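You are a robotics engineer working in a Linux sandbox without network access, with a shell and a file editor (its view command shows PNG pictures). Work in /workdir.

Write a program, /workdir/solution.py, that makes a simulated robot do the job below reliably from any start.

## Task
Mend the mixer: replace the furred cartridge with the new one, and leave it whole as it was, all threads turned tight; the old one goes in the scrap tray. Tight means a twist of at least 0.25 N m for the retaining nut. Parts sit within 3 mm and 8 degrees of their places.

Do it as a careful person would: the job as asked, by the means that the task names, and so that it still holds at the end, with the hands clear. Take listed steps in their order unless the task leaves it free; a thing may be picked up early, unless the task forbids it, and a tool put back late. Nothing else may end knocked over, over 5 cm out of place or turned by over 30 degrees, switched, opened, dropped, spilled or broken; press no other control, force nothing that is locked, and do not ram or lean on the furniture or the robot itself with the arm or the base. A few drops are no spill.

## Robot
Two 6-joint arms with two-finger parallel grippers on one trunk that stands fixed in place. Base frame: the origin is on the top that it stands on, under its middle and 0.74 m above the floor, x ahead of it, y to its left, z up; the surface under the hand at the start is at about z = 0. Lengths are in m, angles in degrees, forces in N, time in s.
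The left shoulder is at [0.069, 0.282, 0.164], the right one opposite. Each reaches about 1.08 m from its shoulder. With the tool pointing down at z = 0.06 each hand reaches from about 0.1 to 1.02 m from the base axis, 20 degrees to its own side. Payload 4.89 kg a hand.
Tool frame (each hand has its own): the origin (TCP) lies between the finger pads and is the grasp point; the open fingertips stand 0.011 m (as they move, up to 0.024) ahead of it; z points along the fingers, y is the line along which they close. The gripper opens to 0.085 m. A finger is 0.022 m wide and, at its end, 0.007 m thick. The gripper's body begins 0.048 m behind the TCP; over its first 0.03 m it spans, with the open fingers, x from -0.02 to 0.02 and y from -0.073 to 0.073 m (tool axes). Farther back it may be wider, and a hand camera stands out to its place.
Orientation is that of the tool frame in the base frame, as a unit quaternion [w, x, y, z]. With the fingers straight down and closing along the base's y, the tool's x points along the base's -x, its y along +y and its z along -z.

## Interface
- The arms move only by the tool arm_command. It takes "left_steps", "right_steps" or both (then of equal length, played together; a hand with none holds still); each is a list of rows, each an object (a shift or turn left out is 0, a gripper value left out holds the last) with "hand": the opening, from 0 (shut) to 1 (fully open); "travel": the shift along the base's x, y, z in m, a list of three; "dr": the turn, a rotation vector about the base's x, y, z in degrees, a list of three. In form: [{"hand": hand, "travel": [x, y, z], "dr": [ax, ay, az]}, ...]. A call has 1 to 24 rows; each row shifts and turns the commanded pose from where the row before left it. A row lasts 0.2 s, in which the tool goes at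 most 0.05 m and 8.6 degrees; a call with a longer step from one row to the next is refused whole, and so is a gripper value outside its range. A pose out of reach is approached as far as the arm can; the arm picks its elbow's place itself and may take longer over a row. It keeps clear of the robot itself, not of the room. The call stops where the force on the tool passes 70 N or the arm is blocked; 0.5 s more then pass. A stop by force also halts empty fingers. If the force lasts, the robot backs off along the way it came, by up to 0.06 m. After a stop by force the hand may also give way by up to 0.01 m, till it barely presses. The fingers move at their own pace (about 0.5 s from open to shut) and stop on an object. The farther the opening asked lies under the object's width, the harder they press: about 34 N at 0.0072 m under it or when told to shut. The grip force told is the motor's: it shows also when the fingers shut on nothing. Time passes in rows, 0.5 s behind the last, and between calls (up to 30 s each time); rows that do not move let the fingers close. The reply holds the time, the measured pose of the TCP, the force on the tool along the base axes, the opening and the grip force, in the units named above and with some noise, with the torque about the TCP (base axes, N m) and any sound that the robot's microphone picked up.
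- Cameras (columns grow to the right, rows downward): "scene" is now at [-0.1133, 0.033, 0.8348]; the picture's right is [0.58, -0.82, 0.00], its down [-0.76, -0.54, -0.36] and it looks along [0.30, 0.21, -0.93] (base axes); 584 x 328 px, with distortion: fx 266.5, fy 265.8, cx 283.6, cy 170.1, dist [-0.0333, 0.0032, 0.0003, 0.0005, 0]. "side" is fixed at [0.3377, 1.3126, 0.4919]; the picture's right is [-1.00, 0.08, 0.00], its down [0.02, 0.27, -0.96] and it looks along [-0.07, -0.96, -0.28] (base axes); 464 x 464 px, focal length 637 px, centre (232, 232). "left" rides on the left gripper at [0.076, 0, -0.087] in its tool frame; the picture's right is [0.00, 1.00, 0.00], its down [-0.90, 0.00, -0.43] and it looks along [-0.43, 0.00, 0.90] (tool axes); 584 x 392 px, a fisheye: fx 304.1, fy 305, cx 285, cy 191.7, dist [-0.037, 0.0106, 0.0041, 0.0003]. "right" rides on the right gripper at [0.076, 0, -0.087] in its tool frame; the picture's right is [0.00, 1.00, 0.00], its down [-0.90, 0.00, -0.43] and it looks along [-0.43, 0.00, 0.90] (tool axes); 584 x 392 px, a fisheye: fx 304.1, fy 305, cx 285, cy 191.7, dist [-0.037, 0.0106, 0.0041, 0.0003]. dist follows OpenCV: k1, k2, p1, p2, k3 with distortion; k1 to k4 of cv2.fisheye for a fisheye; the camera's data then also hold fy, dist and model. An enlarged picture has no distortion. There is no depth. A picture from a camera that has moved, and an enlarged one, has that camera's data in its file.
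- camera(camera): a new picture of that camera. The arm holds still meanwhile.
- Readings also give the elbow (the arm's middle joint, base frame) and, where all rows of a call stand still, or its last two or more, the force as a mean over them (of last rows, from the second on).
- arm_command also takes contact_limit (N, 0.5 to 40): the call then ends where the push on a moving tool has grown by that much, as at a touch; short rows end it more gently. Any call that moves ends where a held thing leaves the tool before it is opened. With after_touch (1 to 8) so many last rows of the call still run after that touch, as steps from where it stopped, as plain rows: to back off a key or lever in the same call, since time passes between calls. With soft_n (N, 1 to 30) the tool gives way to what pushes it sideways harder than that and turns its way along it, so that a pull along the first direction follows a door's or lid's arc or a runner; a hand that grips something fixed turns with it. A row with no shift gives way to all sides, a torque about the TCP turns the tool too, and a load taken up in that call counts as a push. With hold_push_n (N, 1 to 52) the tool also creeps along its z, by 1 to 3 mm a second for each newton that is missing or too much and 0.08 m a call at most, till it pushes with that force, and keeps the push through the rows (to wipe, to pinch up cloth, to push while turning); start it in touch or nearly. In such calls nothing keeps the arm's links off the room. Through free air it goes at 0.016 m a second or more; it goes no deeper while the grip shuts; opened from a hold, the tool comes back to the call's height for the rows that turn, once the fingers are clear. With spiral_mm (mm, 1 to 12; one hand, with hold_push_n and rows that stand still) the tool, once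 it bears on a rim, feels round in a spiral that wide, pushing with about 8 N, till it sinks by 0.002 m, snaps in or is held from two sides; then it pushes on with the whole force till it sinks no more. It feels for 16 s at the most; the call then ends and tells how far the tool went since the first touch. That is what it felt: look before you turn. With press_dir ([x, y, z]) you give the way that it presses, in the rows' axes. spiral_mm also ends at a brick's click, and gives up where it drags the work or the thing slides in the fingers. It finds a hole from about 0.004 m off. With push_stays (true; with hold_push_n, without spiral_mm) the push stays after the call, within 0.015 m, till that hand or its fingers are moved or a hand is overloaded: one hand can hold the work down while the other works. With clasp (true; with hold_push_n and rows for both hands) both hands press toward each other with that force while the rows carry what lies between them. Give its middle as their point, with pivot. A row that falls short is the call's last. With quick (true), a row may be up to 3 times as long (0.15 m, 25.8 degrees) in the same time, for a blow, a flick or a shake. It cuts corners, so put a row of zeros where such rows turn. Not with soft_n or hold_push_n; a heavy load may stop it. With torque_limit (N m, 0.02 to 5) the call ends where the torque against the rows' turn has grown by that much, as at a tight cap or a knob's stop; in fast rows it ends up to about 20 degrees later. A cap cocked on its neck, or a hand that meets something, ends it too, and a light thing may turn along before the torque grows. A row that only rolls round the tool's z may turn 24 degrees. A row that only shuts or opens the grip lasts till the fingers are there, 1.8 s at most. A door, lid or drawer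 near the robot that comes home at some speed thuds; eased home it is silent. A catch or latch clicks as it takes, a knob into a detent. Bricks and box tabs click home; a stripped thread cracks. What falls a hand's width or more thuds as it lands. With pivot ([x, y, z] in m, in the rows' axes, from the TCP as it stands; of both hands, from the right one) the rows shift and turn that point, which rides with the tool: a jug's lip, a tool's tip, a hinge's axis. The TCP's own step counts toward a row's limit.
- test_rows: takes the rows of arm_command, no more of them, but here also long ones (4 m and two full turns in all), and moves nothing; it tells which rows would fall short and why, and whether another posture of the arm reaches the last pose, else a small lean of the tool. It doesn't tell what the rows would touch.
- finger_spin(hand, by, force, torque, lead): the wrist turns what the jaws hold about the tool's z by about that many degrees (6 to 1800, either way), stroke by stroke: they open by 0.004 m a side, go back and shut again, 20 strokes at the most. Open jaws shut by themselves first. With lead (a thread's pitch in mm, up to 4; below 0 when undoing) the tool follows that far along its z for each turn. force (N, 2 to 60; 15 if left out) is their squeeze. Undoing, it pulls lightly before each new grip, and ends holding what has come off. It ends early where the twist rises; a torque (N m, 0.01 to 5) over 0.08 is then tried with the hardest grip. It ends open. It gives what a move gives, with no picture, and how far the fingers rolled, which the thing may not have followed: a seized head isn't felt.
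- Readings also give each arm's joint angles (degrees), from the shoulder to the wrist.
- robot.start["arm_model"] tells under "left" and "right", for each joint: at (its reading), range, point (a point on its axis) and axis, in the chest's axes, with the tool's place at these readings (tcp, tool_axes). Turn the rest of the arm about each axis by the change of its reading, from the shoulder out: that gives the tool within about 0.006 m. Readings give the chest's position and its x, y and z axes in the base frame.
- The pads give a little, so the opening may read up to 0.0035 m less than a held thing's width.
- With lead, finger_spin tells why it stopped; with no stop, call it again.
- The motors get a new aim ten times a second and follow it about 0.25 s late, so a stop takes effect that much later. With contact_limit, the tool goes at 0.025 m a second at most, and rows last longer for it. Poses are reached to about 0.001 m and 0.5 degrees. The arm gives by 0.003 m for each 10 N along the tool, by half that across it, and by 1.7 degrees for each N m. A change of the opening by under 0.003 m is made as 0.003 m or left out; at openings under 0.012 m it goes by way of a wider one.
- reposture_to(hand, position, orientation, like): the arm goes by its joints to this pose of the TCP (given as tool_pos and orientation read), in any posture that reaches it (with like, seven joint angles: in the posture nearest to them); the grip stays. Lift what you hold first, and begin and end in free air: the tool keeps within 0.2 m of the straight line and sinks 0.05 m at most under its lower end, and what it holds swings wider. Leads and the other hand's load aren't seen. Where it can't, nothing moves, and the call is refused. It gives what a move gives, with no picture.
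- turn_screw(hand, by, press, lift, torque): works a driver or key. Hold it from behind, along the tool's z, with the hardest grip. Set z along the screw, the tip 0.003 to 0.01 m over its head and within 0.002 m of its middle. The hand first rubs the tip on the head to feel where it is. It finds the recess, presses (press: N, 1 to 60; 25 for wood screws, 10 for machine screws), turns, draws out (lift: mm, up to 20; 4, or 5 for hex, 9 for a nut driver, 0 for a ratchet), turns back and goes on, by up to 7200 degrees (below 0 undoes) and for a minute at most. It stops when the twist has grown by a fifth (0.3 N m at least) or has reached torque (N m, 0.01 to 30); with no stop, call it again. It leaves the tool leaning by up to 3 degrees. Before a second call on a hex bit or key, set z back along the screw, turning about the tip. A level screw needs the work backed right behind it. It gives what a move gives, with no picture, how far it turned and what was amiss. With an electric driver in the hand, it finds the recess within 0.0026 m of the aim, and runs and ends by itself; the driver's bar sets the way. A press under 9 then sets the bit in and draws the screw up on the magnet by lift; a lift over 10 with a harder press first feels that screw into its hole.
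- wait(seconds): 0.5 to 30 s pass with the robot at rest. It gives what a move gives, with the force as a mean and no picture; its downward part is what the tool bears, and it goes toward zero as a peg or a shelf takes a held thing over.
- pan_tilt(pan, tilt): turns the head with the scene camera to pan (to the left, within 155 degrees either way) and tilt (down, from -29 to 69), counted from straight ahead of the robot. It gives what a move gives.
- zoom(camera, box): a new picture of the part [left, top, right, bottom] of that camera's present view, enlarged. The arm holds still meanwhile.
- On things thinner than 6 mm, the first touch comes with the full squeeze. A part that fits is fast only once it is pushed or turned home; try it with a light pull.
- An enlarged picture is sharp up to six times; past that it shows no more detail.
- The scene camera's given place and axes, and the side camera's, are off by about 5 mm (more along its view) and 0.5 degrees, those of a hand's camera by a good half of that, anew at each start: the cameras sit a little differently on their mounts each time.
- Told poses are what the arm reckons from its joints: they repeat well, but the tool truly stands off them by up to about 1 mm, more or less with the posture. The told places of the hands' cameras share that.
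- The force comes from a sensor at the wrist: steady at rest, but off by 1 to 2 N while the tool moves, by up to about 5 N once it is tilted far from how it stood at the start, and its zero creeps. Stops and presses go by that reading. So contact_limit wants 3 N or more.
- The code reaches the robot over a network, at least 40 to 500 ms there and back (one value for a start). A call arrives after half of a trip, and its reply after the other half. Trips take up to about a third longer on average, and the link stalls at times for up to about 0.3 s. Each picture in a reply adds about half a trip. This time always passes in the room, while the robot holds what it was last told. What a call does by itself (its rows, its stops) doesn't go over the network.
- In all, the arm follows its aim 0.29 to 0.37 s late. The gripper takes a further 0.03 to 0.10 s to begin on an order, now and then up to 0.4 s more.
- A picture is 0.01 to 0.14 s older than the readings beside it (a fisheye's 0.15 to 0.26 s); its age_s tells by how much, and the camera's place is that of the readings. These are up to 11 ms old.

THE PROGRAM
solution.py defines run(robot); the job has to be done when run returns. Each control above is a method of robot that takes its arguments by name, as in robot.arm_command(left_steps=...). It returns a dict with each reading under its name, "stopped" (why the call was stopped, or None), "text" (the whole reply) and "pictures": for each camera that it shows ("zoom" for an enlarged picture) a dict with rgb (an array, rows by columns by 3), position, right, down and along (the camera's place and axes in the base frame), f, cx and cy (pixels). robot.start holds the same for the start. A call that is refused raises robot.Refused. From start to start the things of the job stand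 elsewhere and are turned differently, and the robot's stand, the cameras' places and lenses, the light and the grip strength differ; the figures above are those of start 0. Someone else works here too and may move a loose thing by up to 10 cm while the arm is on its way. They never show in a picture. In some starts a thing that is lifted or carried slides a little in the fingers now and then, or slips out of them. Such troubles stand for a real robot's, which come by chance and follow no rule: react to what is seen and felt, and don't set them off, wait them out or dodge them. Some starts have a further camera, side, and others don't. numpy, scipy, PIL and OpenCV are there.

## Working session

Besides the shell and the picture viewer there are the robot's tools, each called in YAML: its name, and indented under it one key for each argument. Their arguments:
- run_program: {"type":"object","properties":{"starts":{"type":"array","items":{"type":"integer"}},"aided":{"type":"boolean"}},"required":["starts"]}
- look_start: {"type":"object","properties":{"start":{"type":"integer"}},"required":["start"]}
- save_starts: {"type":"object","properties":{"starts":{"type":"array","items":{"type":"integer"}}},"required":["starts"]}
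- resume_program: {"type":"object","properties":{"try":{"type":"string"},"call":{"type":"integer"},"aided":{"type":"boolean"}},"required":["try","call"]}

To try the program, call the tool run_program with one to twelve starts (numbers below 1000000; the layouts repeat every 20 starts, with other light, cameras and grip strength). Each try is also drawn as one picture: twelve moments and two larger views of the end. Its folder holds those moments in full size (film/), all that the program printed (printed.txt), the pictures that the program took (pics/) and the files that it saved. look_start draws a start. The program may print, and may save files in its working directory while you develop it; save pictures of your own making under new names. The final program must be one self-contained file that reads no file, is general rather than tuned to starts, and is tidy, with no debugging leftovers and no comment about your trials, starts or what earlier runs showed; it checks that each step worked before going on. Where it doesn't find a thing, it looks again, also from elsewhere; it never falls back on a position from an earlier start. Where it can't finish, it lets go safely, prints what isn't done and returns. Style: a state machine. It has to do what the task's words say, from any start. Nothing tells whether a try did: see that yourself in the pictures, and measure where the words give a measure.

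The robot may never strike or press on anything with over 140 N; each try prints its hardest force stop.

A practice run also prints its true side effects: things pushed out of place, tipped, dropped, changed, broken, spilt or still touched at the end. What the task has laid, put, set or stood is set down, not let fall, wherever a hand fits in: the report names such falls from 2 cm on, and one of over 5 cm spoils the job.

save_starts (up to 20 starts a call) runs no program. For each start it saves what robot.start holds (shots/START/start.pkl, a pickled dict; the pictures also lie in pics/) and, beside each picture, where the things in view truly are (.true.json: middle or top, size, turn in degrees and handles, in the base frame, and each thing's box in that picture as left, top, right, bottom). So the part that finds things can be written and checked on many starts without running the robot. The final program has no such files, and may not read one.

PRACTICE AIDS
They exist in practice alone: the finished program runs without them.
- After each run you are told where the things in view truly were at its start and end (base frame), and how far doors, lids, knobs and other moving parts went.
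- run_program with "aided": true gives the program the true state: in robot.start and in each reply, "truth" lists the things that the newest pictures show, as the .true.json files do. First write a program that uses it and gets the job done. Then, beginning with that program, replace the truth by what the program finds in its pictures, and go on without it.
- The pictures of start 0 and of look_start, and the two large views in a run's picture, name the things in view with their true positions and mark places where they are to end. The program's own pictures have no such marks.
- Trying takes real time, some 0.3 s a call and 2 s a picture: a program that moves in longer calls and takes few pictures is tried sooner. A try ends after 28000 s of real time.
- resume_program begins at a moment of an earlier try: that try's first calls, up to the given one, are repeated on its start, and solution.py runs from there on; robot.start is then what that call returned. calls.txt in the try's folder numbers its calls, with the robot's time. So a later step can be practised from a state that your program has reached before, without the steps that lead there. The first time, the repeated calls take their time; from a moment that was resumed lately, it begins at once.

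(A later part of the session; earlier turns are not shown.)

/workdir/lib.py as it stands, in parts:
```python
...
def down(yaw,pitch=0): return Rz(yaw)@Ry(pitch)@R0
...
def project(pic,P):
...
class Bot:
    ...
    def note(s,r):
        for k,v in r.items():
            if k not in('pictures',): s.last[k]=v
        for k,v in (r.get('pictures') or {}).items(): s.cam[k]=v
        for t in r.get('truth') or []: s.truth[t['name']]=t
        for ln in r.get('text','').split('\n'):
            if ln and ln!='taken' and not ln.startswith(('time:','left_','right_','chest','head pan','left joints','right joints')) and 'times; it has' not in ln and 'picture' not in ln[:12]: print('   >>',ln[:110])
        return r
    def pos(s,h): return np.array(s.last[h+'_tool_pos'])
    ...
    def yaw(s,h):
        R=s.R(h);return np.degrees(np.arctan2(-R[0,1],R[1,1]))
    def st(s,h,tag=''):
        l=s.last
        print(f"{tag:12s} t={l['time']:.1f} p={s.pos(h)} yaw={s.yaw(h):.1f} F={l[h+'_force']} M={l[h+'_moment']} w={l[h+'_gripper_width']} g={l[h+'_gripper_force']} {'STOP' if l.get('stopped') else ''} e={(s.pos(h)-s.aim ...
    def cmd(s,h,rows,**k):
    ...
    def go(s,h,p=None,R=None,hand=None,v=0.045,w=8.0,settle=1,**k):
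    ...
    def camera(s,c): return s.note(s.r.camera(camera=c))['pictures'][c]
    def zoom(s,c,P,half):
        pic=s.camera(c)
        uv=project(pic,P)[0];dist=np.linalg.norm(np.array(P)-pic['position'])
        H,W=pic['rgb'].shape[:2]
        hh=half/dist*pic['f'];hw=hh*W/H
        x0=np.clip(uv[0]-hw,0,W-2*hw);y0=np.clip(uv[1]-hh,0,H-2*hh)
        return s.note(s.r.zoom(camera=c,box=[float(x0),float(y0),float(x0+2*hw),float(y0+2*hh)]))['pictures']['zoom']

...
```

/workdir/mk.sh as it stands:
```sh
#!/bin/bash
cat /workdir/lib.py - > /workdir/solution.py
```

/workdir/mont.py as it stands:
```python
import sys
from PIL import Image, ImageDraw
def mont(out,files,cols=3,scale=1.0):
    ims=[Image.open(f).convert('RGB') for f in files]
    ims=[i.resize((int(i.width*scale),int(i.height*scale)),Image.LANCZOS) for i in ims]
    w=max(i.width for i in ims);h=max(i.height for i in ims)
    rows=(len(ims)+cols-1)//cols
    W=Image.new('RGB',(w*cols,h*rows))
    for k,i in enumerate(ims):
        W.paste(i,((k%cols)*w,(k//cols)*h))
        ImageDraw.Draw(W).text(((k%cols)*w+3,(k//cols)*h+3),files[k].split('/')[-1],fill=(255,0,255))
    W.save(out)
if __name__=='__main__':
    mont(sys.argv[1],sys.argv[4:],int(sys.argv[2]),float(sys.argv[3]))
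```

View /workdir/v/a.png

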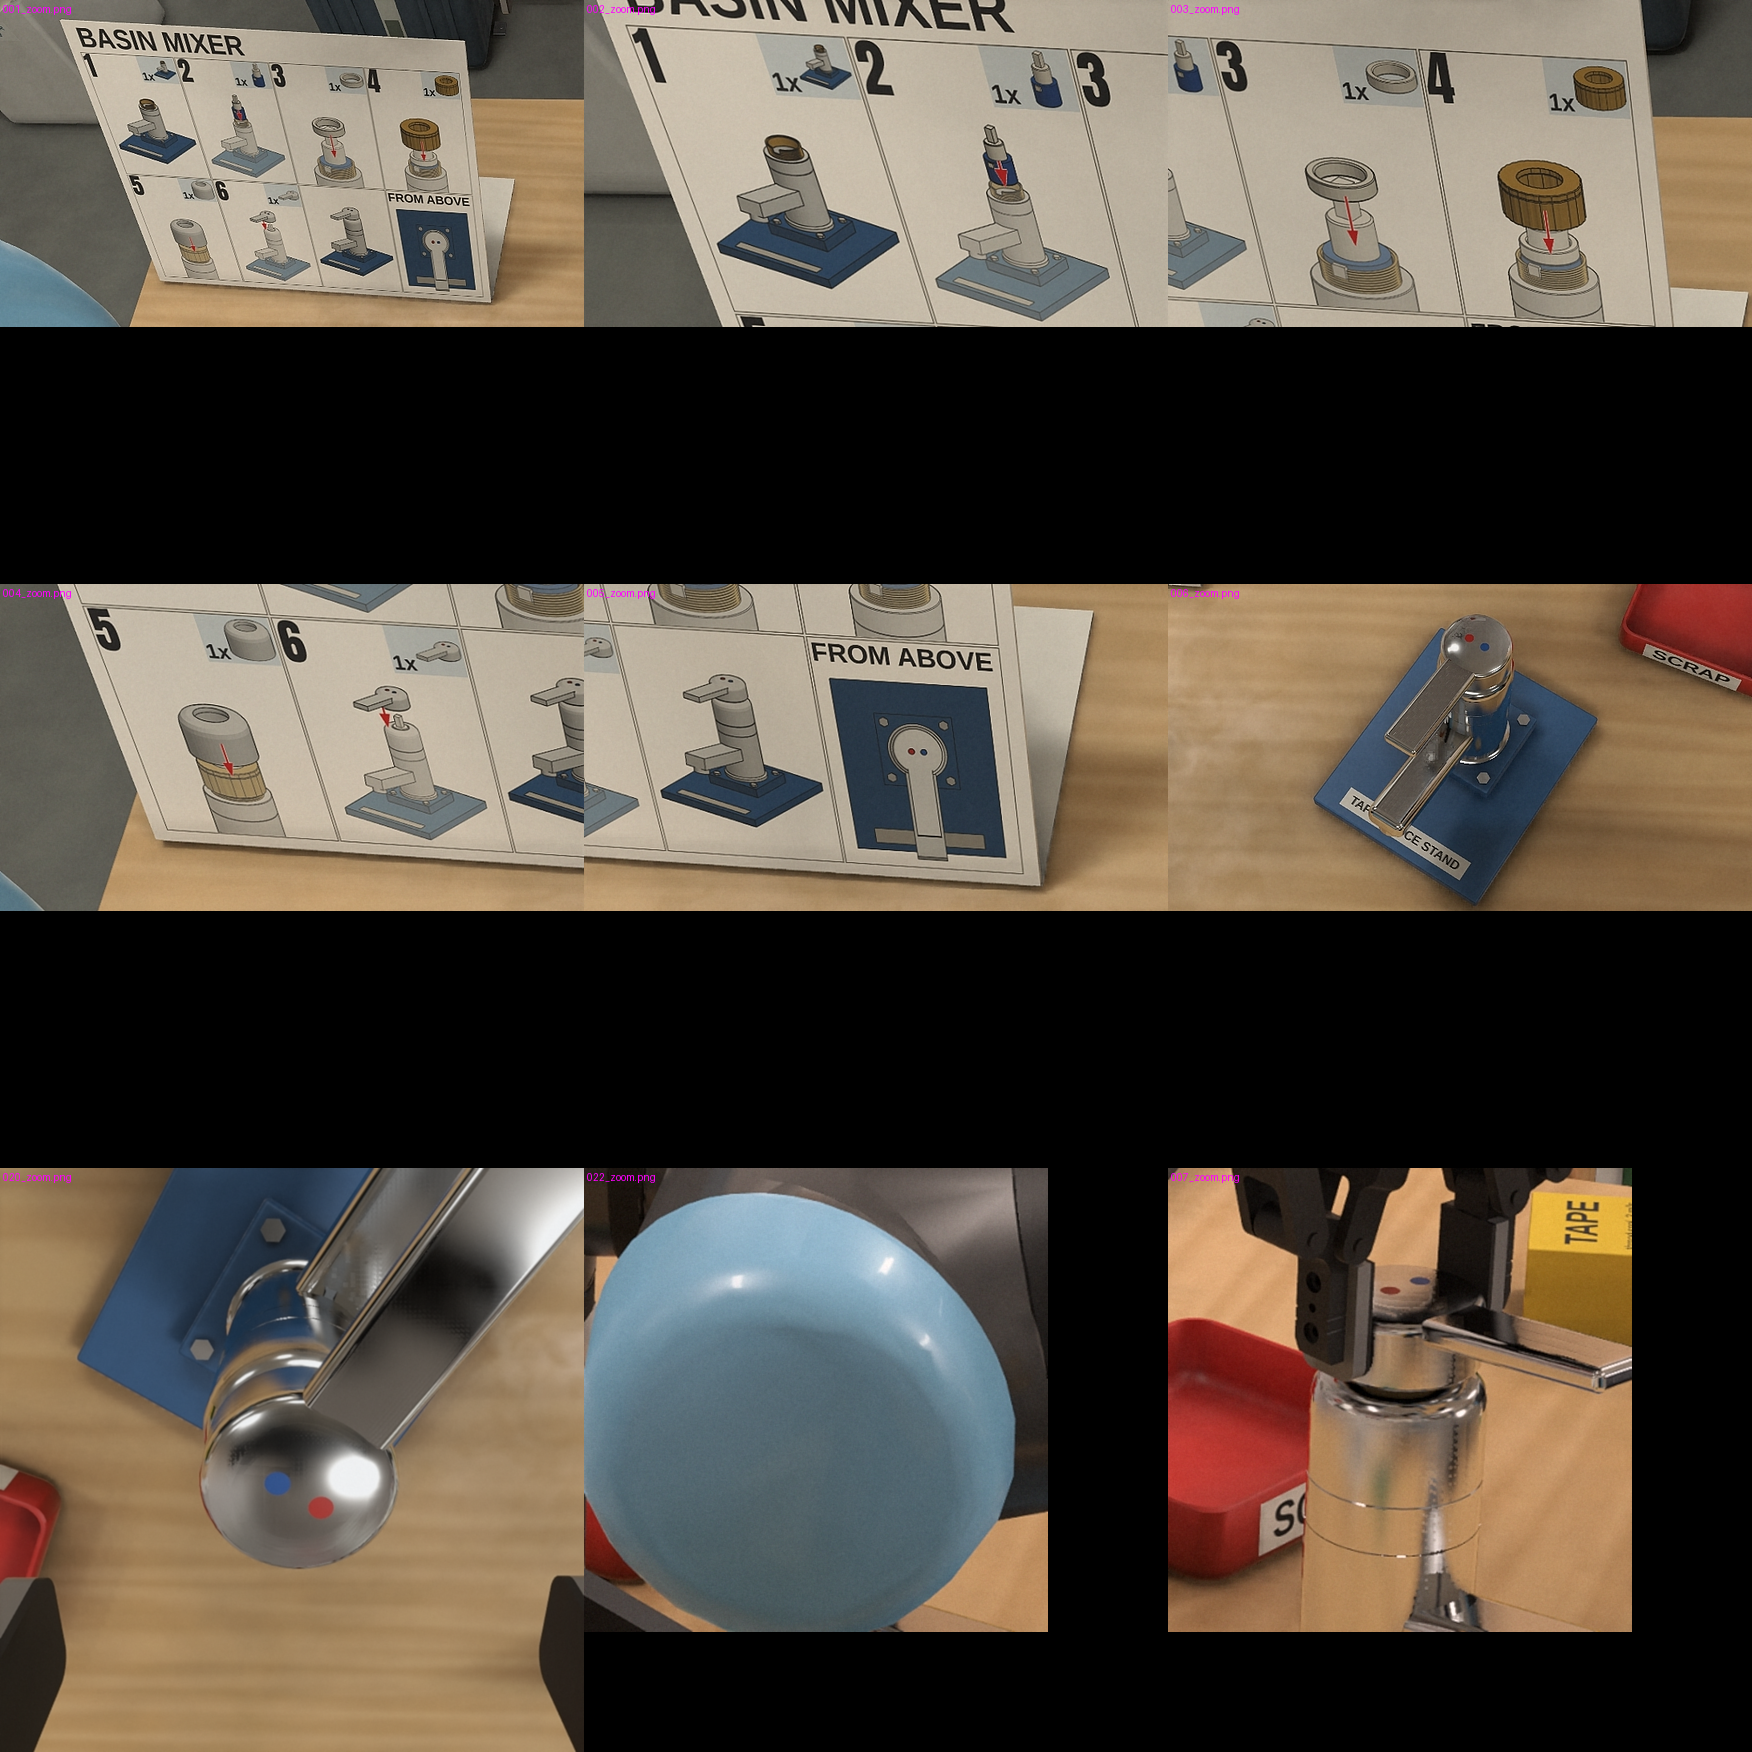

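```bash
cd /workdir
./mk.sh <<'EOF'
def run(robot):
    b=Bot(robot);T=b.truth
    log=[]
    def shot(c,pts,tag):
        base=robot.start['pictures'][c]
        if c=='scene': pic=b.cam['scene']
        else:
            p,R=b.pos(c),b.R(c)
            pic=dict(base,position=p+R@np.array([0.076,0,-0.087]),right=R@np.array([0,1.,0]),down=R@np.array([-0.903,0,-0.43]),along=R@np.array([-0.43,0,0.903]))
        uv=project(pic,np.array(pts));lo,hi=uv.min(0),uv.max(0)
        H,W=pic['rgb'].shape[:2]
        lo=np.maximum(lo,0);hi=np.minimum(hi,[W,H])
        r=b.note(robot.zoom(camera=c,box=[float(lo[0]),float(lo[1]),float(hi[0]),float(hi[1])]))
        z=r['pictures']['zoom']
        print(tag,lo.round(),hi.round(),z['rgb'].shape,z['f'],z['cx'],z['cy'],r['time'],list(r.keys())[:6])
        log.append(dict(tag=tag,pic=z,p=b.pos('right'),R=b.R('right'),truth=r.get('truth')))
        pickle.dump(log,open('log.pkl','wb'))
    B=np.array([0.06,0.42])
    p=b.pos('left');d=p[:2]-B;r0=np.hypot(*d);a0=np.degrees(np.arctan2(d[1],d[0]))
    rows=[];prev=p;n=30
    for i in range(1,n+1):
        t=i/n;a=a0+(140-a0)*t;r=r0+(0.5-r0)*min(1,3*t);z=p[2]+(0.45-p[2])*min(1,3*t)
        q=np.array([B[0]+r*np.cos(np.radians(a)),B[1]+r*np.sin(np.radians(a)),z])
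        rows.append({'travel':list(map(float,q-prev)),'dr':[0,0,float(140/n)]});prev=q
    if max(np.linalg.norm(x['travel']) for x in rows)>0.05:
        rows=[{'travel':[v/2 for v in x['travel']],'dr':[v/2 for v in x['dr']]} for x in rows for k in (0,1)]
    for i in range(0,len(rows),24): b.cmd('left',rows[i:i+24])
    b.st('left','parked');print(b.last['left_joint angles'],b.last['left_elbow'])
    b.go('right',[0.45,0,0.42]);b.st('right','staged')
    b.note(robot.pan_tilt(pan=0,tilt=62))
    b.camera('scene')
    shot('scene',[[0.1,0.55,0],[0.1,-0.42,0],[0.7,0.55,0],[0.7,-0.42,0]],'survey')
    g=lambda k:next(v for a,v in T.items() if k in a)
    ax=np.array(g('dome')['centre']);psi=g('dome')['yaw']+90
    S=np.array([-np.cos(np.radians(psi)),-np.sin(np.radians(psi)),0]);L=np.array([-S[1],S[0],0])
    A=np.array([ax[0],ax[1],0])
    pts=[A+a*S+c*L for a in(-0.08,0.125) for c in(-0.085,0.085)]+[A+[0,0,0.184]+a*S+c*L for a in(-0.03,0.03) for c in(-0.03,0.03)]
    for k,(dy,off,z) in enumerate([(0,0,0.25),(90,0,0.25),(-50,0,0.25),(0,-0.04,0.25),(0,-0.04,0.33),(0,-0.03,0.215)]):
        y=psi+dy
        if abs(y-b.yaw('right'))>100: b.go('right',None,down((y+b.yaw('right'))/2),settle=0,w=8.5)
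        b.go('right',A+off*S+[0,0,z],down(y),settle=2);b.st('right',f'v{k}')
        shot('right',pts,f'mixer{k}')
    b.go('right',A+[0,0,0.26])
    c=g('new cart');lug=np.radians(c['yaw']-90);C=np.array([c['centre'][0]-0.001*np.cos(lug),c['centre'][1]-0.001*np.sin(lug),0]);cy=c['yaw']+90
    Sc=np.array([np.cos(lug),np.sin(lug),0])
    cp=[C+[a,e,z] for a in(-0.03,0.03) for e in(-0.03,0.03) for z in(0,0.075)]
    M=A+(C-A)*0.6
    b.go('right',M+[0,0,0.22],down(cy),settle=0)
    for k,(off,z) in enumerate([(-0.03,0.15),(-0.03,0.11),(0,0.10)]):
        tgt=C+off*Sc+[0,0,z]
        t=robot.test_rows(right_steps=[{'travel':list(map(float,tgt-b.aim['right'][0]))}])
        print(t['text'],t.keys())
        if 'short' in t['text']: continue
        b.go('right',tgt,settle=2);b.st('right',f'c{k}')
        shot('right',cp,f'cart{k}')
EOF
```

```text
(no output)
```

run_program:
  starts: [19,16,0]
  aided: true

```text
start 19: the program crashed; ended at 18 s after 7 calls; force stops 0; side effects: none; picture: runs/019_start19/film.png
truly, at the start (base frame, m): guest room mixer middle [0.204, 0.204, 0.064], turned -89.0 degrees; new cartridge middle [0.317, 0.392, 0.038], turned -104.0 degrees; dome cover middle [0.228, 0.205, 0.131], turned -89.0 degrees; tap lever middle [0.194, 0.204, 0.167], turned -89.0 degrees; scrap top [0.306, -0.184, 0.004], turned -66.0 degrees; spares tray middle [0.318, 0.392, 0.006], turned -104.0 degrees; mixer leaflet middle [0.524, 0.397, 0.133], turned -85.0 degrees
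truly, at the end (base frame, m): guest room mixer middle [0.204, 0.204, 0.064], turned -89.0 degrees; new cartridge middle [0.317, 0.392, 0.038], turned -104.0 degrees; dome cover middle [0.228, 0.205, 0.131], turned -89.0 degrees; tap lever middle [0.194, 0.204, 0.167], turned -89.0 degrees; scrap top [0.306, -0.184, 0.004], turned -66.0 degrees
parked       t=14.6 p=[-0.3226  0.7419  0.4493] yaw=140.0 F=[0.2, 0.7, -0.7] M=[-0.09, 0.07, -0.01] w=0.0853 g=0.0  e=[ 0.4222  0.5062 -0.7   ] tilt=[0.23 0.28]
[-155.6, 0.5, 0.0, 74.4, 74.8, 89.7, -15.6] [0.0601, 0.428, 0.5888]
staged       t=16.2 p=[ 0.4499 -0.0005  0.4204] yaw=0.0 F=[-0.5, 0.1, -0.8] M=[-0.05, -0.07, 0.01] w=0.0853 g=0.1  e=[-0.1 -0.5  0.4] tilt=[0.11 0.11]
Traceback (most recent call last):
  File "solution.py", line 118, in run
    shot('scene',[[0.1,0.55,0],[0.1,-0.42,0],[0.7,0.55,0],[0.7,-0.42,0]],'survey')
    ~~~~^^^^^^^^^^^^^^^^^^^^^^^^^^^^^^^^^^^^^^^^^^^^^^^^^^^^^^^^^^^^^^^^^^^^^^^^^^
  File "solution.py", line 101, in shot
    print(tag,lo.round(),hi.round(),z['rgb'].shape,z['f'],z['cx'],z['cy'],r['time'],list(r.keys())[:6])
                                                                          ~^^^^^^^^
KeyError: 'time'

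start 16: the program crashed; ended at 11 s after 6 calls; force stops 0; side effects: none; picture: runs/019_start16/film.png
truly, at the start (base frame, m): guest room mixer middle [0.198, 0.057, 0.064], turned -21.0 degrees; new cartridge middle [0.322, 0.308, 0.038], turned -91.0 degrees; dome cover middle [0.207, 0.079, 0.131], turned -21.0 degrees; tap lever middle [0.195, 0.047, 0.167], turned -21.0 degrees; scrap top [0.307, -0.173, 0.004], turned -108.0 degrees; mixer leaflet middle [0.539, 0.403, 0.133], turned -79.0 degrees; plant bay light switch middle [0.46, -0.455, 0.344], turned to 18.0 degrees (shut 0.0, open 18.0); scrap tray middle [0.307, -0.173, 0.015], turned -108.0 degrees; spares tray middle [0.323, 0.308, 0.006], turned -91.0 degrees
truly, at the end (base frame, m): guest room mixer middle [0.198, 0.057, 0.064], turned -21.0 degrees; new cartridge middle [0.322, 0.308, 0.038], turned -91.0 degrees; dome cover middle [0.207, 0.079, 0.131], turned -21.0 degrees; tap lever middle [0.195, 0.047, 0.167], turned -21.0 degrees; scrap top [0.307, -0.173, 0.004], turned -108.0 degrees
truly, parts that move: plant bay light switch turns from 0 (shut) to 18 (open) degrees: 18 at the start, 18 to 18 on the way, 18 at the end
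parked       t=7.7 p=[-0.3224  0.741   0.4494] yaw=140.2 F=[0.3, 0.0, 1.1] M=[-0.01, 0.06, 0.02] w=0.0852 g=0.0  e=[ 0.6222 -0.3938 -0.6   ] tilt=[0.16 0.43]
[-155.7, 0.3, 0.0, 74.5, 74.8, 89.6, -15.6] [0.0611, 0.427, 0.5891]
staged       t=9.2 p=[0.4496 0.0003 0.4199] yaw=-0.0 F=[0.0, 0.0, 0.6] M=[-0.01, 0.0, 0.0] w=0.0852 g=0.0  e=[-0.4  0.3 -0.1] tilt=[0.11 0.  ]
Traceback (most recent call last):
  File "solution.py", line 118, in run
    shot('scene',[[0.1,0.55,0],[0.1,-0.42,0],[0.7,0.55,0],[0.7,-0.42,0]],'survey')
    ~~~~^^^^^^^^^^^^^^^^^^^^^^^^^^^^^^^^^^^^^^^^^^^^^^^^^^^^^^^^^^^^^^^^^^^^^^^^^^
  File "solution.py", line 101, in shot
    print(tag,lo.round(),hi.round(),z['rgb'].shape,z['f'],z['cx'],z['cy'],r['time'],list(r.keys())[:6])
                                                                          ~^^^^^^^^
KeyError: 'time'

start 0: the program crashed; ended at 13 s after 6 calls; force stops 0; side effects: none; picture: runs/019_start0/film.png
truly, at the start (base frame, m): guest room mixer middle [0.234, 0.125, 0.064], turned -148.0 degrees; new cartridge middle [0.27, 0.379, 0.038], turned -87.0 degrees; dome cover middle [0.246, 0.104, 0.131], turned -148.0 degrees; tap lever middle [0.229, 0.133, 0.167], turned -148.0 degrees; scrap top [0.308, -0.1, 0.004], turned -106.0 degrees; mixer leaflet middle [0.474, 0.396, 0.133], turned -90.0 degrees; plant bay light switch middle [0.46, -0.455, 0.344], turned to 18.0 degrees (shut 0.0, open 18.0); scrap tray middle [0.308, -0.1, 0.015], turned -106.0 degrees
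truly, at the end (base frame, m): guest room mixer middle [0.234, 0.125, 0.064], turned -148.0 degrees; new cartridge middle [0.27, 0.379, 0.038], turned -87.0 degrees; dome cover middle [0.246, 0.104, 0.131], turned -148.0 degrees; tap lever middle [0.229, 0.133, 0.167], turned -148.0 degrees; scrap top [0.308, -0.1, 0.004], turned -106.0 degrees; scrap tray middle [0.308, -0.1, 0.015], turned -106.0 degrees
truly, parts that move: plant bay light switch turns from 0 (shut) to 18 (open) degrees: 18 at the start, 18 to 18 on the way, 18 at the end
parked       t=8.6 p=[-0.3218  0.7422  0.4497] yaw=140.0 F=[0.0, 0.0, 0.0] M=[-0.01, 0.0, -0.01] w=0.0851 g=0.0  e=[ 1.2222  0.8062 -0.3   ] tilt=[0.19 0.18]
[-155.5, 0.4, 0.0, 74.4, 74.8, 89.8, -15.5] [0.0599, 0.4282, 0.5891]
staged       t=10.5 p=[ 0.4502 -0.0006  0.42  ] yaw=0.0 F=[0.0, 0.1, 0.4] M=[0.0, 0.0, -0.01] w=0.0851 g=0.0  e=[ 0.2 -0.6 -0. ] tilt=[0.11 0.11]
Traceback (most recent call last):
  File "solution.py", line 118, in run
    shot('scene',[[0.1,0.55,0],[0.1,-0.42,0],[0.7,0.55,0],[0.7,-0.42,0]],'survey')
    ~~~~^^^^^^^^^^^^^^^^^^^^^^^^^^^^^^^^^^^^^^^^^^^^^^^^^^^^^^^^^^^^^^^^^^^^^^^^^^
  File "solution.py", line 101, in shot
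    print(tag,lo.round(),hi.round(),z['rgb'].shape,z['f'],z['cx'],z['cy'],r['time'],list(r.keys())[:6])
                                                                          ~^^^^^^^^
KeyError: 'time'
```

```bash
cd /workdir; sed -i "s/,r\['time'\],list/,list/" solution.py
```

```text
(no output)
```

run_program:
  starts: [19,16,0]
  aided: true

```text
start 19: the program ran to its end; ended at 49 s after 31 calls; force stops 0; side effects: none; picture: runs/020_start19/film.png
truly, at the start (base frame, m): guest room mixer middle [0.204, 0.204, 0.064], turned -89.0 degrees; new cartridge middle [0.317, 0.392, 0.038], turned -104.0 degrees; dome cover middle [0.228, 0.205, 0.131], turned -89.0 degrees; tap lever middle [0.194, 0.204, 0.167], turned -89.0 degrees; scrap top [0.306, -0.184, 0.004], turned -66.0 degrees; spares tray middle [0.318, 0.392, 0.006], turned -104.0 degrees; mixer leaflet middle [0.524, 0.397, 0.133], turned -85.0 degrees
truly, at the end (base frame, m): guest room mixer middle [0.204, 0.204, 0.064], turned -89.0 degrees; new cartridge middle [0.317, 0.392, 0.038], turned -104.0 degrees; dome cover middle [0.228, 0.205, 0.131], turned -89.0 degrees; tap lever middle [0.194, 0.204, 0.167], turned -89.0 degrees; scrap top [0.306, -0.184, 0.004], turned -66.0 degrees; spares tray middle [0.318, 0.392, 0.006], turned -104.0 degrees; mixer leaflet middle [0.524, 0.397, 0.133], turned -85.0 degrees
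f its own', 'truth', 'pictures']
v2           t=31.4 p=[0.2274 0.2048 0.2494] yaw=-49.0 F=[-0.2, -0.3, 0.0] M=[0.05, -0.01, 0.02] w=0.0853 g=0.1  e=[-0.6 -0.2 -0.6] tilt=[-0.05 -0.1 ]
mixer2 [159.   0.] [386. 258.] (584, 584, 3) 563.0 324.8 451.5 ['stopped', 'text', '1.85 times; it has an f, cx and cy of its own', 'truth', 'pictures']
v3           t=34.4 p=[0.2678 0.2056 0.2492] yaw=1.0 F=[-0.2, 0.6, 0.1] M=[-0.12, -0.02, 0.01] w=0.0853 g=0.0  e=[-0.1939 -0.0981 -0.8   ] tilt=[ 0.   -0.11]
mixer3 [208.   0.] [363. 181.] (584, 584, 3) 800.9 289.7 610.6 ['stopped', 'text', '2.63 times; it has an f, cx and cy of its own', 'truth', 'pictures']
v4           t=36.5 p=[0.2675 0.2052 0.3299] yaw=0.9 F=[-0.5, -0.3, -0.5] M=[0.02, -0.06, -0.01] w=0.0853 g=0.1  e=[-0.4939 -0.4981 -0.1   ] tilt=[ 0.   -0.11]
mixer4 [222.   0.] [349. 141.] (584, 584, 3) 994.0 289.1 749.9 ['stopped', 'text', '3.27 times; it has an f, cx and cy of its own', 'truth', 'pictures']
v5           t=38.8 p=[0.2578 0.205  0.2146] yaw=0.9 F=[0.0, -0.5, 0.6] M=[0.05, 0.03, 0.03] w=0.0853 g=0.0  e=[-0.1954 -0.5236 -0.4   ] tilt=[ 0.   -0.11]
mixer5 [199.   0.] [372. 231.] (584, 584, 3) 647.4 289.6 497.3 ['stopped', 'text', '2.13 times; it has an f, cx and cy of its own', 'truth', 'pictures']
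every row is in reach dict_keys(['stopped', 'text', 'every row is in reach', 'truth', 'pictures'])
c0           t=44.3 p=[0.3471 0.3838 0.1499] yaw=-14.3 F=[-0.4, -0.5, 0.2] M=[0.05, -0.05, 0.01] w=0.0853 g=0.0  e=[ 0.0208 -0.7004 -0.1   ] tilt=[-0.11  0.01]
cart0 [219.  70.] [348. 200.] (584, 584, 3) 1267.8 298.9 549.8 ['stopped', 'text', '4.17 times; it has an f, cx and cy of its own', 'truth', 'pictures']
every row is in reach dict_keys(['stopped', 'text', 'every row is in reach', 'truth', 'pictures'])
c1           t=46.4 p=[0.3471 0.3843 0.1099] yaw=-14.3 F=[0.2, 0.4, 0.5] M=[-0.08, 0.03, 0.01] w=0.0853 g=0.0  e=[ 0.0208 -0.2004 -0.1   ] tilt=[-0.1   0.13]
cart1 [198.  72.] [363. 237.] (584, 584, 3) 985.8 309.9 426.8 ['stopped', 'text', '3.24 times; it has an f, cx and cy of its own', 'truth', 'pictures']
every row is in reach dict_keys(['stopped', 'text', 'every row is in reach', 'truth', 'pictures'])
c2           t=48.5 p=[0.3179 0.3915 0.1002] yaw=-14.3 F=[0.8, -0.1, -0.5] M=[0.03, 0.14, 0.0] w=0.0853 g=0.0  e=[-0.0703 -0.2581  0.2   ] tilt=[-0.1   0.13]
cart2 [199. 120.] [359. 295.] (584, 584, 3) 954.1 312.7 234.7 ['stopped', 'text', '3.14 times; it has an f, cx and cy of its own', 'truth', 'pictures']

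start 16: the program ran to its end; ended at 39 s after 30 calls; force stops 0; side effects: none; picture: runs/020_start16/film.png
truly, at the start (base frame, m): guest room mixer middle [0.198, 0.057, 0.064], turned -21.0 degrees; new cartridge middle [0.322, 0.308, 0.038], turned -91.0 degrees; dome cover middle [0.207, 0.079, 0.131], turned -21.0 degrees; tap lever middle [0.195, 0.047, 0.167], turned -21.0 degrees; scrap top [0.307, -0.173, 0.004], turned -108.0 degrees; mixer leaflet middle [0.539, 0.403, 0.133], turned -79.0 degrees; plant bay light switch middle [0.46, -0.455, 0.344], turned to 18.0 degrees (shut 0.0, open 18.0); scrap tray middle [0.307, -0.173, 0.015], turned -108.0 degrees; spares tray middle [0.323, 0.308, 0.006], turned -91.0 degrees
truly, at the end (base frame, m): guest room mixer middle [0.198, 0.057, 0.064], turned -21.0 degrees; new cartridge middle [0.322, 0.308, 0.038], turned -91.0 degrees; dome cover middle [0.207, 0.079, 0.131], turned -21.0 degrees; tap lever middle [0.195, 0.047, 0.167], turned -21.0 degrees; scrap top [0.307, -0.173, 0.004], turned -108.0 degrees; spares tray middle [0.323, 0.308, 0.006], turned -91.0 degrees; mixer leaflet middle [0.539, 0.403, 0.133], turned -79.0 degrees
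truly, parts that move: plant bay light switch turns from 0 (shut) to 18 (open) degrees: 18 at the start, 18 to 18 on the way, 18 at the end
has an f, cx and cy of its own', 'truth', 'pictures']
v2           t=23.1 p=[0.2071 0.0791 0.2493] yaw=18.9 F=[0.0, -0.1, 0.6] M=[0.01, 0.0, 0.0] w=0.0852 g=0.1  e=[ 0.1  0.1 -0.7] tilt=[-0.09 -0.13]
mixer2 [159.   0.] [385. 258.] (584, 584, 3) 562.5 326.2 451.6 ['stopped', 'text', '1.85 times; it has an f, cx and cy of its own', 'truth', 'pictures']
v3           t=25.8 p=[0.221  0.1163 0.2498] yaw=68.9 F=[-0.9, -0.4, -0.6] M=[0.05, -0.14, 0.01] w=0.0852 g=0.1  e=[-0.3347 -0.0432 -0.2   ] tilt=[0. 0.]
mixer3 [207.   0.] [362. 181.] (584, 584, 3) 802.9 293.4 612.2 ['stopped', 'text', '2.64 times; it has an f, cx and cy of its own', 'truth', 'pictures']
v4           t=27.4 p=[0.221  0.1164 0.3301] yaw=68.9 F=[-0.3, -0.5, -0.6] M=[0.08, -0.05, 0.0] w=0.0852 g=0.0  e=[-0.3347  0.0568  0.1   ] tilt=[0. 0.]
mixer4 [221.   0.] [348. 141.] (584, 584, 3) 996.3 293.6 751.6 ['stopped', 'text', '3.28 times; it has an f, cx and cy of its own', 'truth', 'pictures']
v5           t=29.3 p=[0.2177 0.1072 0.2154] yaw=68.9 F=[-0.2, 0.1, 0.2] M=[0.0, -0.03, 0.01] w=0.0852 g=0.2  e=[-0.051   0.1926  0.4   ] tilt=[0. 0.]
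mixer5 [198.   0.] [371. 229.] (584, 584, 3) 652.0 292.8 500.5 ['stopped', 'text', '2.14 times; it has an f, cx and cy of its own', 'truth', 'pictures']
every row is in reach dict_keys(['stopped', 'text', 'every row is in reach', 'truth', 'pictures'])
c0           t=35.4 p=[0.3525 0.3081 0.1505] yaw=-0.8 F=[-0.9, 0.1, -0.6] M=[-0.02, -0.14, 0.0] w=0.0852 g=0.0  e=[-0.4953  0.641   0.5   ] tilt=[-0.   -0.11]
cart0 [228.  78.] [340. 191.] (584, 584, 3) 1472.0 299.3 587.1 ['stopped', 'text', '4.84 times; it has an f, cx and cy of its own', 'truth', 'pictures']
every row is in reach dict_keys(['stopped', 'text', 'every row is in reach', 'truth', 'pictures'])
c1           t=36.9 p=[0.3524 0.3081 0.11  ] yaw=-0.8 F=[0.6, -0.7, -0.1] M=[0.09, 0.08, 0.01] w=0.0852 g=0.2  e=[-0.5953  0.641  -0.    ] tilt=[-0.   -0.11]
cart1 [210.  83.] [356. 227.] (584, 584, 3) 1125.9 300.1 441.0 ['stopped', 'text', '3.70 times; it has an f, cx and cy of its own', 'truth', 'pictures']
every row is in reach dict_keys(['stopped', 'text', 'every row is in reach', 'truth', 'pictures'])
c2           t=38.4 p=[0.322  0.3086 0.1004] yaw=-0.8 F=[0.0, 0.2, 0.0] M=[-0.03, -0.01, 0.0] w=0.0852 g=0.1  e=[-0.9998  0.6175  0.4   ] tilt=[-0.   -0.11]
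cart2 [210. 131.] [356. 287.] (584, 584, 3) 1083.9 300.3 223.5 ['stopped', 'text', '3.56 times; it has an f, cx and cy of its own', 'truth', 'pictures']

start 0: the program ran to its end; ended at 43 s after 30 calls; force stops 0; side effects: none; picture: runs/020_start0/film.png
truly, at the start (base frame, m): guest room mixer middle [0.234, 0.125, 0.064], turned -148.0 degrees; new cartridge middle [0.27, 0.379, 0.038], turned -87.0 degrees; dome cover middle [0.246, 0.104, 0.131], turned -148.0 degrees; tap lever middle [0.229, 0.133, 0.167], turned -148.0 degrees; scrap top [0.308, -0.1, 0.004], turned -106.0 degrees; mixer leaflet middle [0.474, 0.396, 0.133], turned -90.0 degrees; plant bay light switch middle [0.46, -0.455, 0.344], turned to 18.0 degrees (shut 0.0, open 18.0); scrap tray middle [0.308, -0.1, 0.015], turned -106.0 degrees
truly, at the end (base frame, m): guest room mixer middle [0.234, 0.125, 0.064], turned -148.0 degrees; new cartridge middle [0.27, 0.379, 0.038], turned -87.0 degrees; dome cover middle [0.246, 0.104, 0.131], turned -148.0 degrees; tap lever middle [0.229, 0.133, 0.167], turned -148.0 degrees; scrap top [0.308, -0.1, 0.004], turned -106.0 degrees; spares tray middle [0.271, 0.379, 0.006], turned -87.0 degrees; mixer leaflet middle [0.474, 0.396, 0.133], turned -90.0 degrees
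truly, parts that move: plant bay light switch turns from 0 (shut) to 18 (open) degrees: 18 at the start, 18 to 18 on the way, 18 at the end
it has an f, cx and cy of its own', 'truth', 'pictures']
v2           t=25.1 p=[0.2463 0.1041 0.2492] yaw=-108.0 F=[-0.3, 0.1, 0.3] M=[0.0, -0.04, 0.02] w=0.0851 g=0.1  e=[ 0.3  0.1 -0.8] tilt=[-0.29  0.21]
mixer2 [160.   0.] [386. 258.] (584, 584, 3) 562.2 323.8 450.7 ['stopped', 'text', '1.85 times; it has an f, cx and cy of its own', 'truth', 'pictures']
v3           t=28.1 p=[0.2671 0.0704 0.2492] yaw=-58.0 F=[0.0, 0.4, 0.6] M=[-0.05, 0.01, 0.01] w=0.0851 g=0.1  e=[-0.0968  0.3219 -0.8   ] tilt=[-0.01 -0.26]
mixer3 [208.   0.] [364. 181.] (584, 584, 3) 801.4 290.2 611.0 ['stopped', 'text', '2.64 times; it has an f, cx and cy of its own', 'truth', 'pictures']
v4           t=30.0 p=[0.2669 0.0705 0.3291] yaw=-58.2 F=[-0.2, 0.0, 0.5] M=[0.01, -0.03, 0.0] w=0.0851 g=0.0  e=[-0.2968  0.4219 -0.9   ] tilt=[ 0.04 -0.16]
mixer4 [221.   0.] [348. 141.] (584, 584, 3) 994.0 292.5 749.9 ['stopped', 'text', '3.27 times; it has an f, cx and cy of its own', 'truth', 'pictures']
v5           t=32.1 p=[0.2623 0.079  0.2144] yaw=-58.2 F=[0.0, 0.5, 0.4] M=[-0.06, 0.02, 0.03] w=0.0851 g=0.1  e=[ 0.4024  0.4414 -0.6   ] tilt=[-0.1   0.06]
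mixer5 [198.   0.] [371. 231.] (584, 584, 3) 646.8 294.0 496.8 ['stopped', 'text', '2.13 times; it has an f, cx and cy of its own', 'truth', 'pictures']
every row is in reach dict_keys(['stopped', 'text', 'every row is in reach', 'truth', 'pictures'])
c0           t=38.5 p=[0.3013 0.3805 0.1497] yaw=2.9 F=[0.0, -0.5, 1.0] M=[0.08, 0.0, 0.03] w=0.0851 g=0.0  e=[ 0.3425 -0.1224 -0.3   ] tilt=[0. 0.]
cart0 [232.  76.] [344. 192.] (584, 584, 3) 1428.6 277.4 583.2 ['stopped', 'text', '4.70 times; it has an f, cx and cy of its own', 'truth', 'pictures']
every row is in reach dict_keys(['stopped', 'text', 'every row is in reach', 'truth', 'pictures'])
c1           t=40.5 p=[0.3013 0.3803 0.1098] yaw=2.9 F=[-0.2, 0.5, 0.9] M=[-0.08, -0.02, 0.02] w=0.0851 g=0.1  e=[ 0.3425 -0.3224 -0.2   ] tilt=[0. 0.]
cart1 [215.  80.] [363. 228.] (584, 584, 3) 1119.2 275.3 446.1 ['stopped', 'text', '3.68 times; it has an f, cx and cy of its own', 'truth', 'pictures']
every row is in reach dict_keys(['stopped', 'text', 'every row is in reach', 'truth', 'pictures'])
c2           t=42.4 p=[0.2714 0.3789 0.0995] yaw=2.9 F=[0.3, 0.4, 0.7] M=[-0.05, 0.07, 0.02] w=0.0851 g=0.0  e=[ 0.4014 -0.1523 -0.5   ] tilt=[0. 0.]
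cart2 [215. 128.] [363. 288.] (584, 584, 3) 1052.5 277.7 230.2 ['stopped', 'text', '3.46 times; it has an f, cx and cy of its own', 'truth', 'pictures']
```

```bash
cd /workdir; python3 mont.py v/a.png 5 0.66 runs/020_start19/pics/*zoom.png runs/020_start16/pics/*zoom.png
```

```text
(no output)
```

View /workdir/v/a.png

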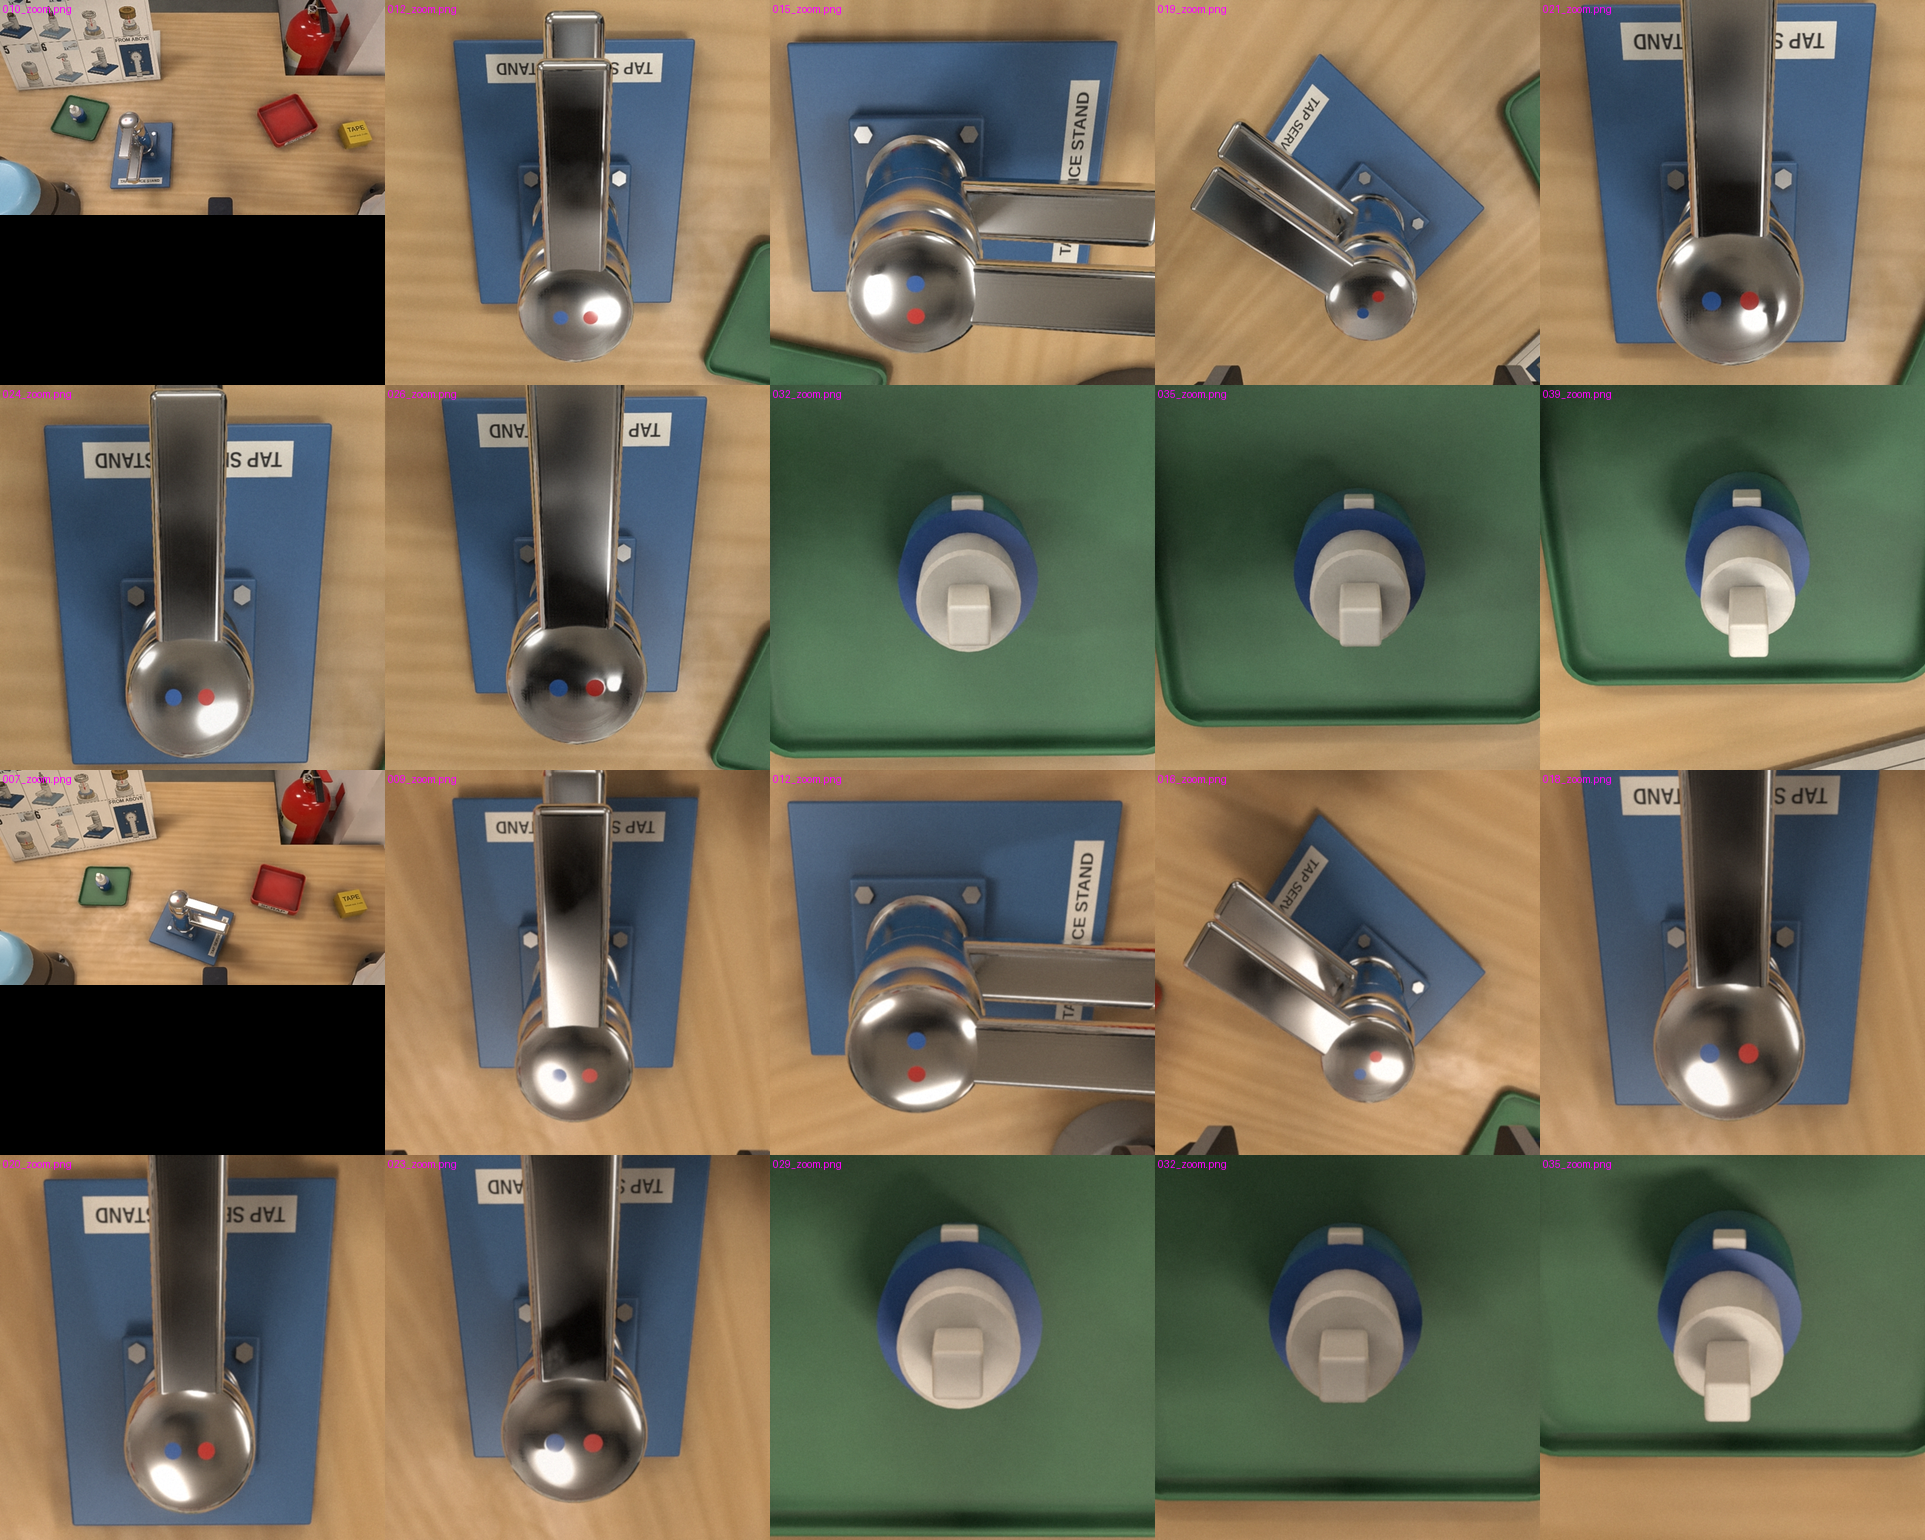

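```bash
cd /workdir; python3 - <<'E'
import pickle,numpy as np
from scipy.spatial.transform import Rotation as Rot
np.set_printoptions(precision=4,suppress=True,linewidth=160)
for n in range(0,20,3):
    s=pickle.load(open(f'shots/{n}/start.pkl','rb'))
    for h in('left','right'):
        pic=s['pictures'][h];q=s[h+'_orientation'];R=Rot.from_quat(q[1:]+q[:1]).as_matrix()
        Ra=(np.array(s['arm_model'][h]['tool_axes'])@np.array(s['chest axes'])).T
        print(n,h,Ra.T@(np.array(pic['position'])-s[h+'_tool_pos']),Ra.T@pic['along'],Ra.T@pic['right'],R.T@pic['along'],pic['f'],pic['cx'],pic['cy'],pic['rgb'].shape)
    print(s['pictures']['scene']['rgb'].shape,s['pictures']['scene']['f'],s['arm_model']['right']['point'][0])
E
ls runs/020_start0; python3 - <<'E'
import pickle
L=pickle.load(open('/workdir/runs/020_start0/log.pkl','rb'))
print({k:(v if k!='rgb' else v.dtype) for k,v in L[1]['pic'].items()})
E
```

```text
0 left [ 0.0755  0.0005 -0.0861] [-0.4307  0.0002  0.9025] [-0.0015  1.     -0.001 ] [-0.4305  0.001   0.9026] 304.1 285.0 191.7 (392, 584, 3)
0 right [ 0.0769 -0.0001 -0.0865] [-0.431   0.0004  0.9023] [-0.0014  1.     -0.0011] [-0.4303 -0.0008  0.9027] 304.1 285.0 191.7 (392, 584, 3)
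(328, 584, 3) 266.5 [0.06, -0.42, 0.0]
3 left [ 0.0765 -0.0009 -0.086 ] [-0.4298  0.0018  0.903 ] [ 0.0016  1.     -0.0012] [-0.4305  0.0028  0.9026] 304.1 285.0 191.7 (392, 584, 3)
3 right [ 0.076   0.0006 -0.0865] [-0.43    0.0019  0.9028] [ 0.0018  1.     -0.0012] [-0.4299  0.0013  0.9029] 304.1 285.0 191.7 (392, 584, 3)
(328, 584, 3) 237.1 [0.06, -0.42, 0.0]
6 left [ 0.0771 -0.0002 -0.0861] [-0.4288  0.0006  0.9035] [0.0013 1.     0.    ] [-0.4283  0.0016  0.9037] 304.1 285.0 191.7 (392, 584, 3)
6 right [ 0.076  -0.0003 -0.0865] [-0.4285  0.0005  0.9035] [0.0016 1.     0.0001] [-0.4282  0.001   0.9036] 304.1 285.0 191.7 (392, 584, 3)
(328, 584, 3) 293.8 [0.06, -0.42, 0.0]
9 left [ 0.0771  0.0004 -0.0865] [-0.43    0.0006  0.9029] [ 0.0006  1.     -0.0005] [-0.4305  0.0008  0.9026] 304.1 285.0 191.7 (392, 584, 3)
9 right [ 0.0761 -0.0001 -0.0867] [-0.43    0.0006  0.9029] [ 0.0008  1.     -0.0003] [-0.4295 -0.0002  0.9032] 304.1 285.0 191.7 (392, 584, 3)
(328, 584, 3) 291.1 [0.06, -0.42, 0.0]
12 left [ 0.0769  0.0005 -0.0862] [-0.4304 -0.0003  0.9026] [0.001  1.     0.0008] [-0.4305 -0.0007  0.9026] 304.1 285.0 191.7 (392, 584, 3)
12 right [ 0.0762 -0.0002 -0.0869] [-0.4307 -0.0004  0.9024] [0.0008 1.     0.0008] [-0.4311 -0.0008  0.9023] 304.1 285.0 191.7 (392, 584, 3)
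(328, 584, 3) 236.6 [0.06, -0.42, 0.0]
15 left [ 0.0765  0.0009 -0.0858] [-0.4298  0.003   0.9028] [-0.0004  1.     -0.0035] [-0.4306  0.0031  0.9024] 304.1 285.0 191.7 (392, 584, 3)
15 right [ 0.0766 -0.0003 -0.0865] [-0.4297  0.0027  0.903 ] [-0.0005  1.     -0.0034] [-0.4295  0.0028  0.9031] 304.1 285.0 191.7 (392, 584, 3)
(328, 584, 3) 257.6 [0.06, -0.42, 0.0]
18 left [ 0.077   0.0009 -0.0858] [-0.4297  0.      0.903 ] [0.0009 1.     0.0005] [-0.4304 -0.001   0.9026] 304.1 285.0 191.7 (392, 584, 3)
18 right [ 0.0767 -0.0007 -0.0863] [-0.4299 -0.      0.9029] [0.0009 1.     0.0004] [-0.4301  0.0003  0.9028] 304.1 285.0 191.7 (392, 584, 3)
(328, 584, 3) 297.5 [0.06, -0.42, 0.0]
calls.txt
film
film.png
log.pkl
pics
printed.txt
solution.py
{'position': array([0.2049, 0.169 , 0.3355]), 'right': array([ 8.476e-01,  5.307e-01, -1.000e-04]), 'down': array([ 0.4784, -0.7641,  0.4329]), 'along': array([ 0.2296, -0.367 , -0.9014]), 'f': 693.8, 'cx': 288.7, 'cy': 467.2, 'age_s': 0.195, 'rgb': dtype('uint8')}
```

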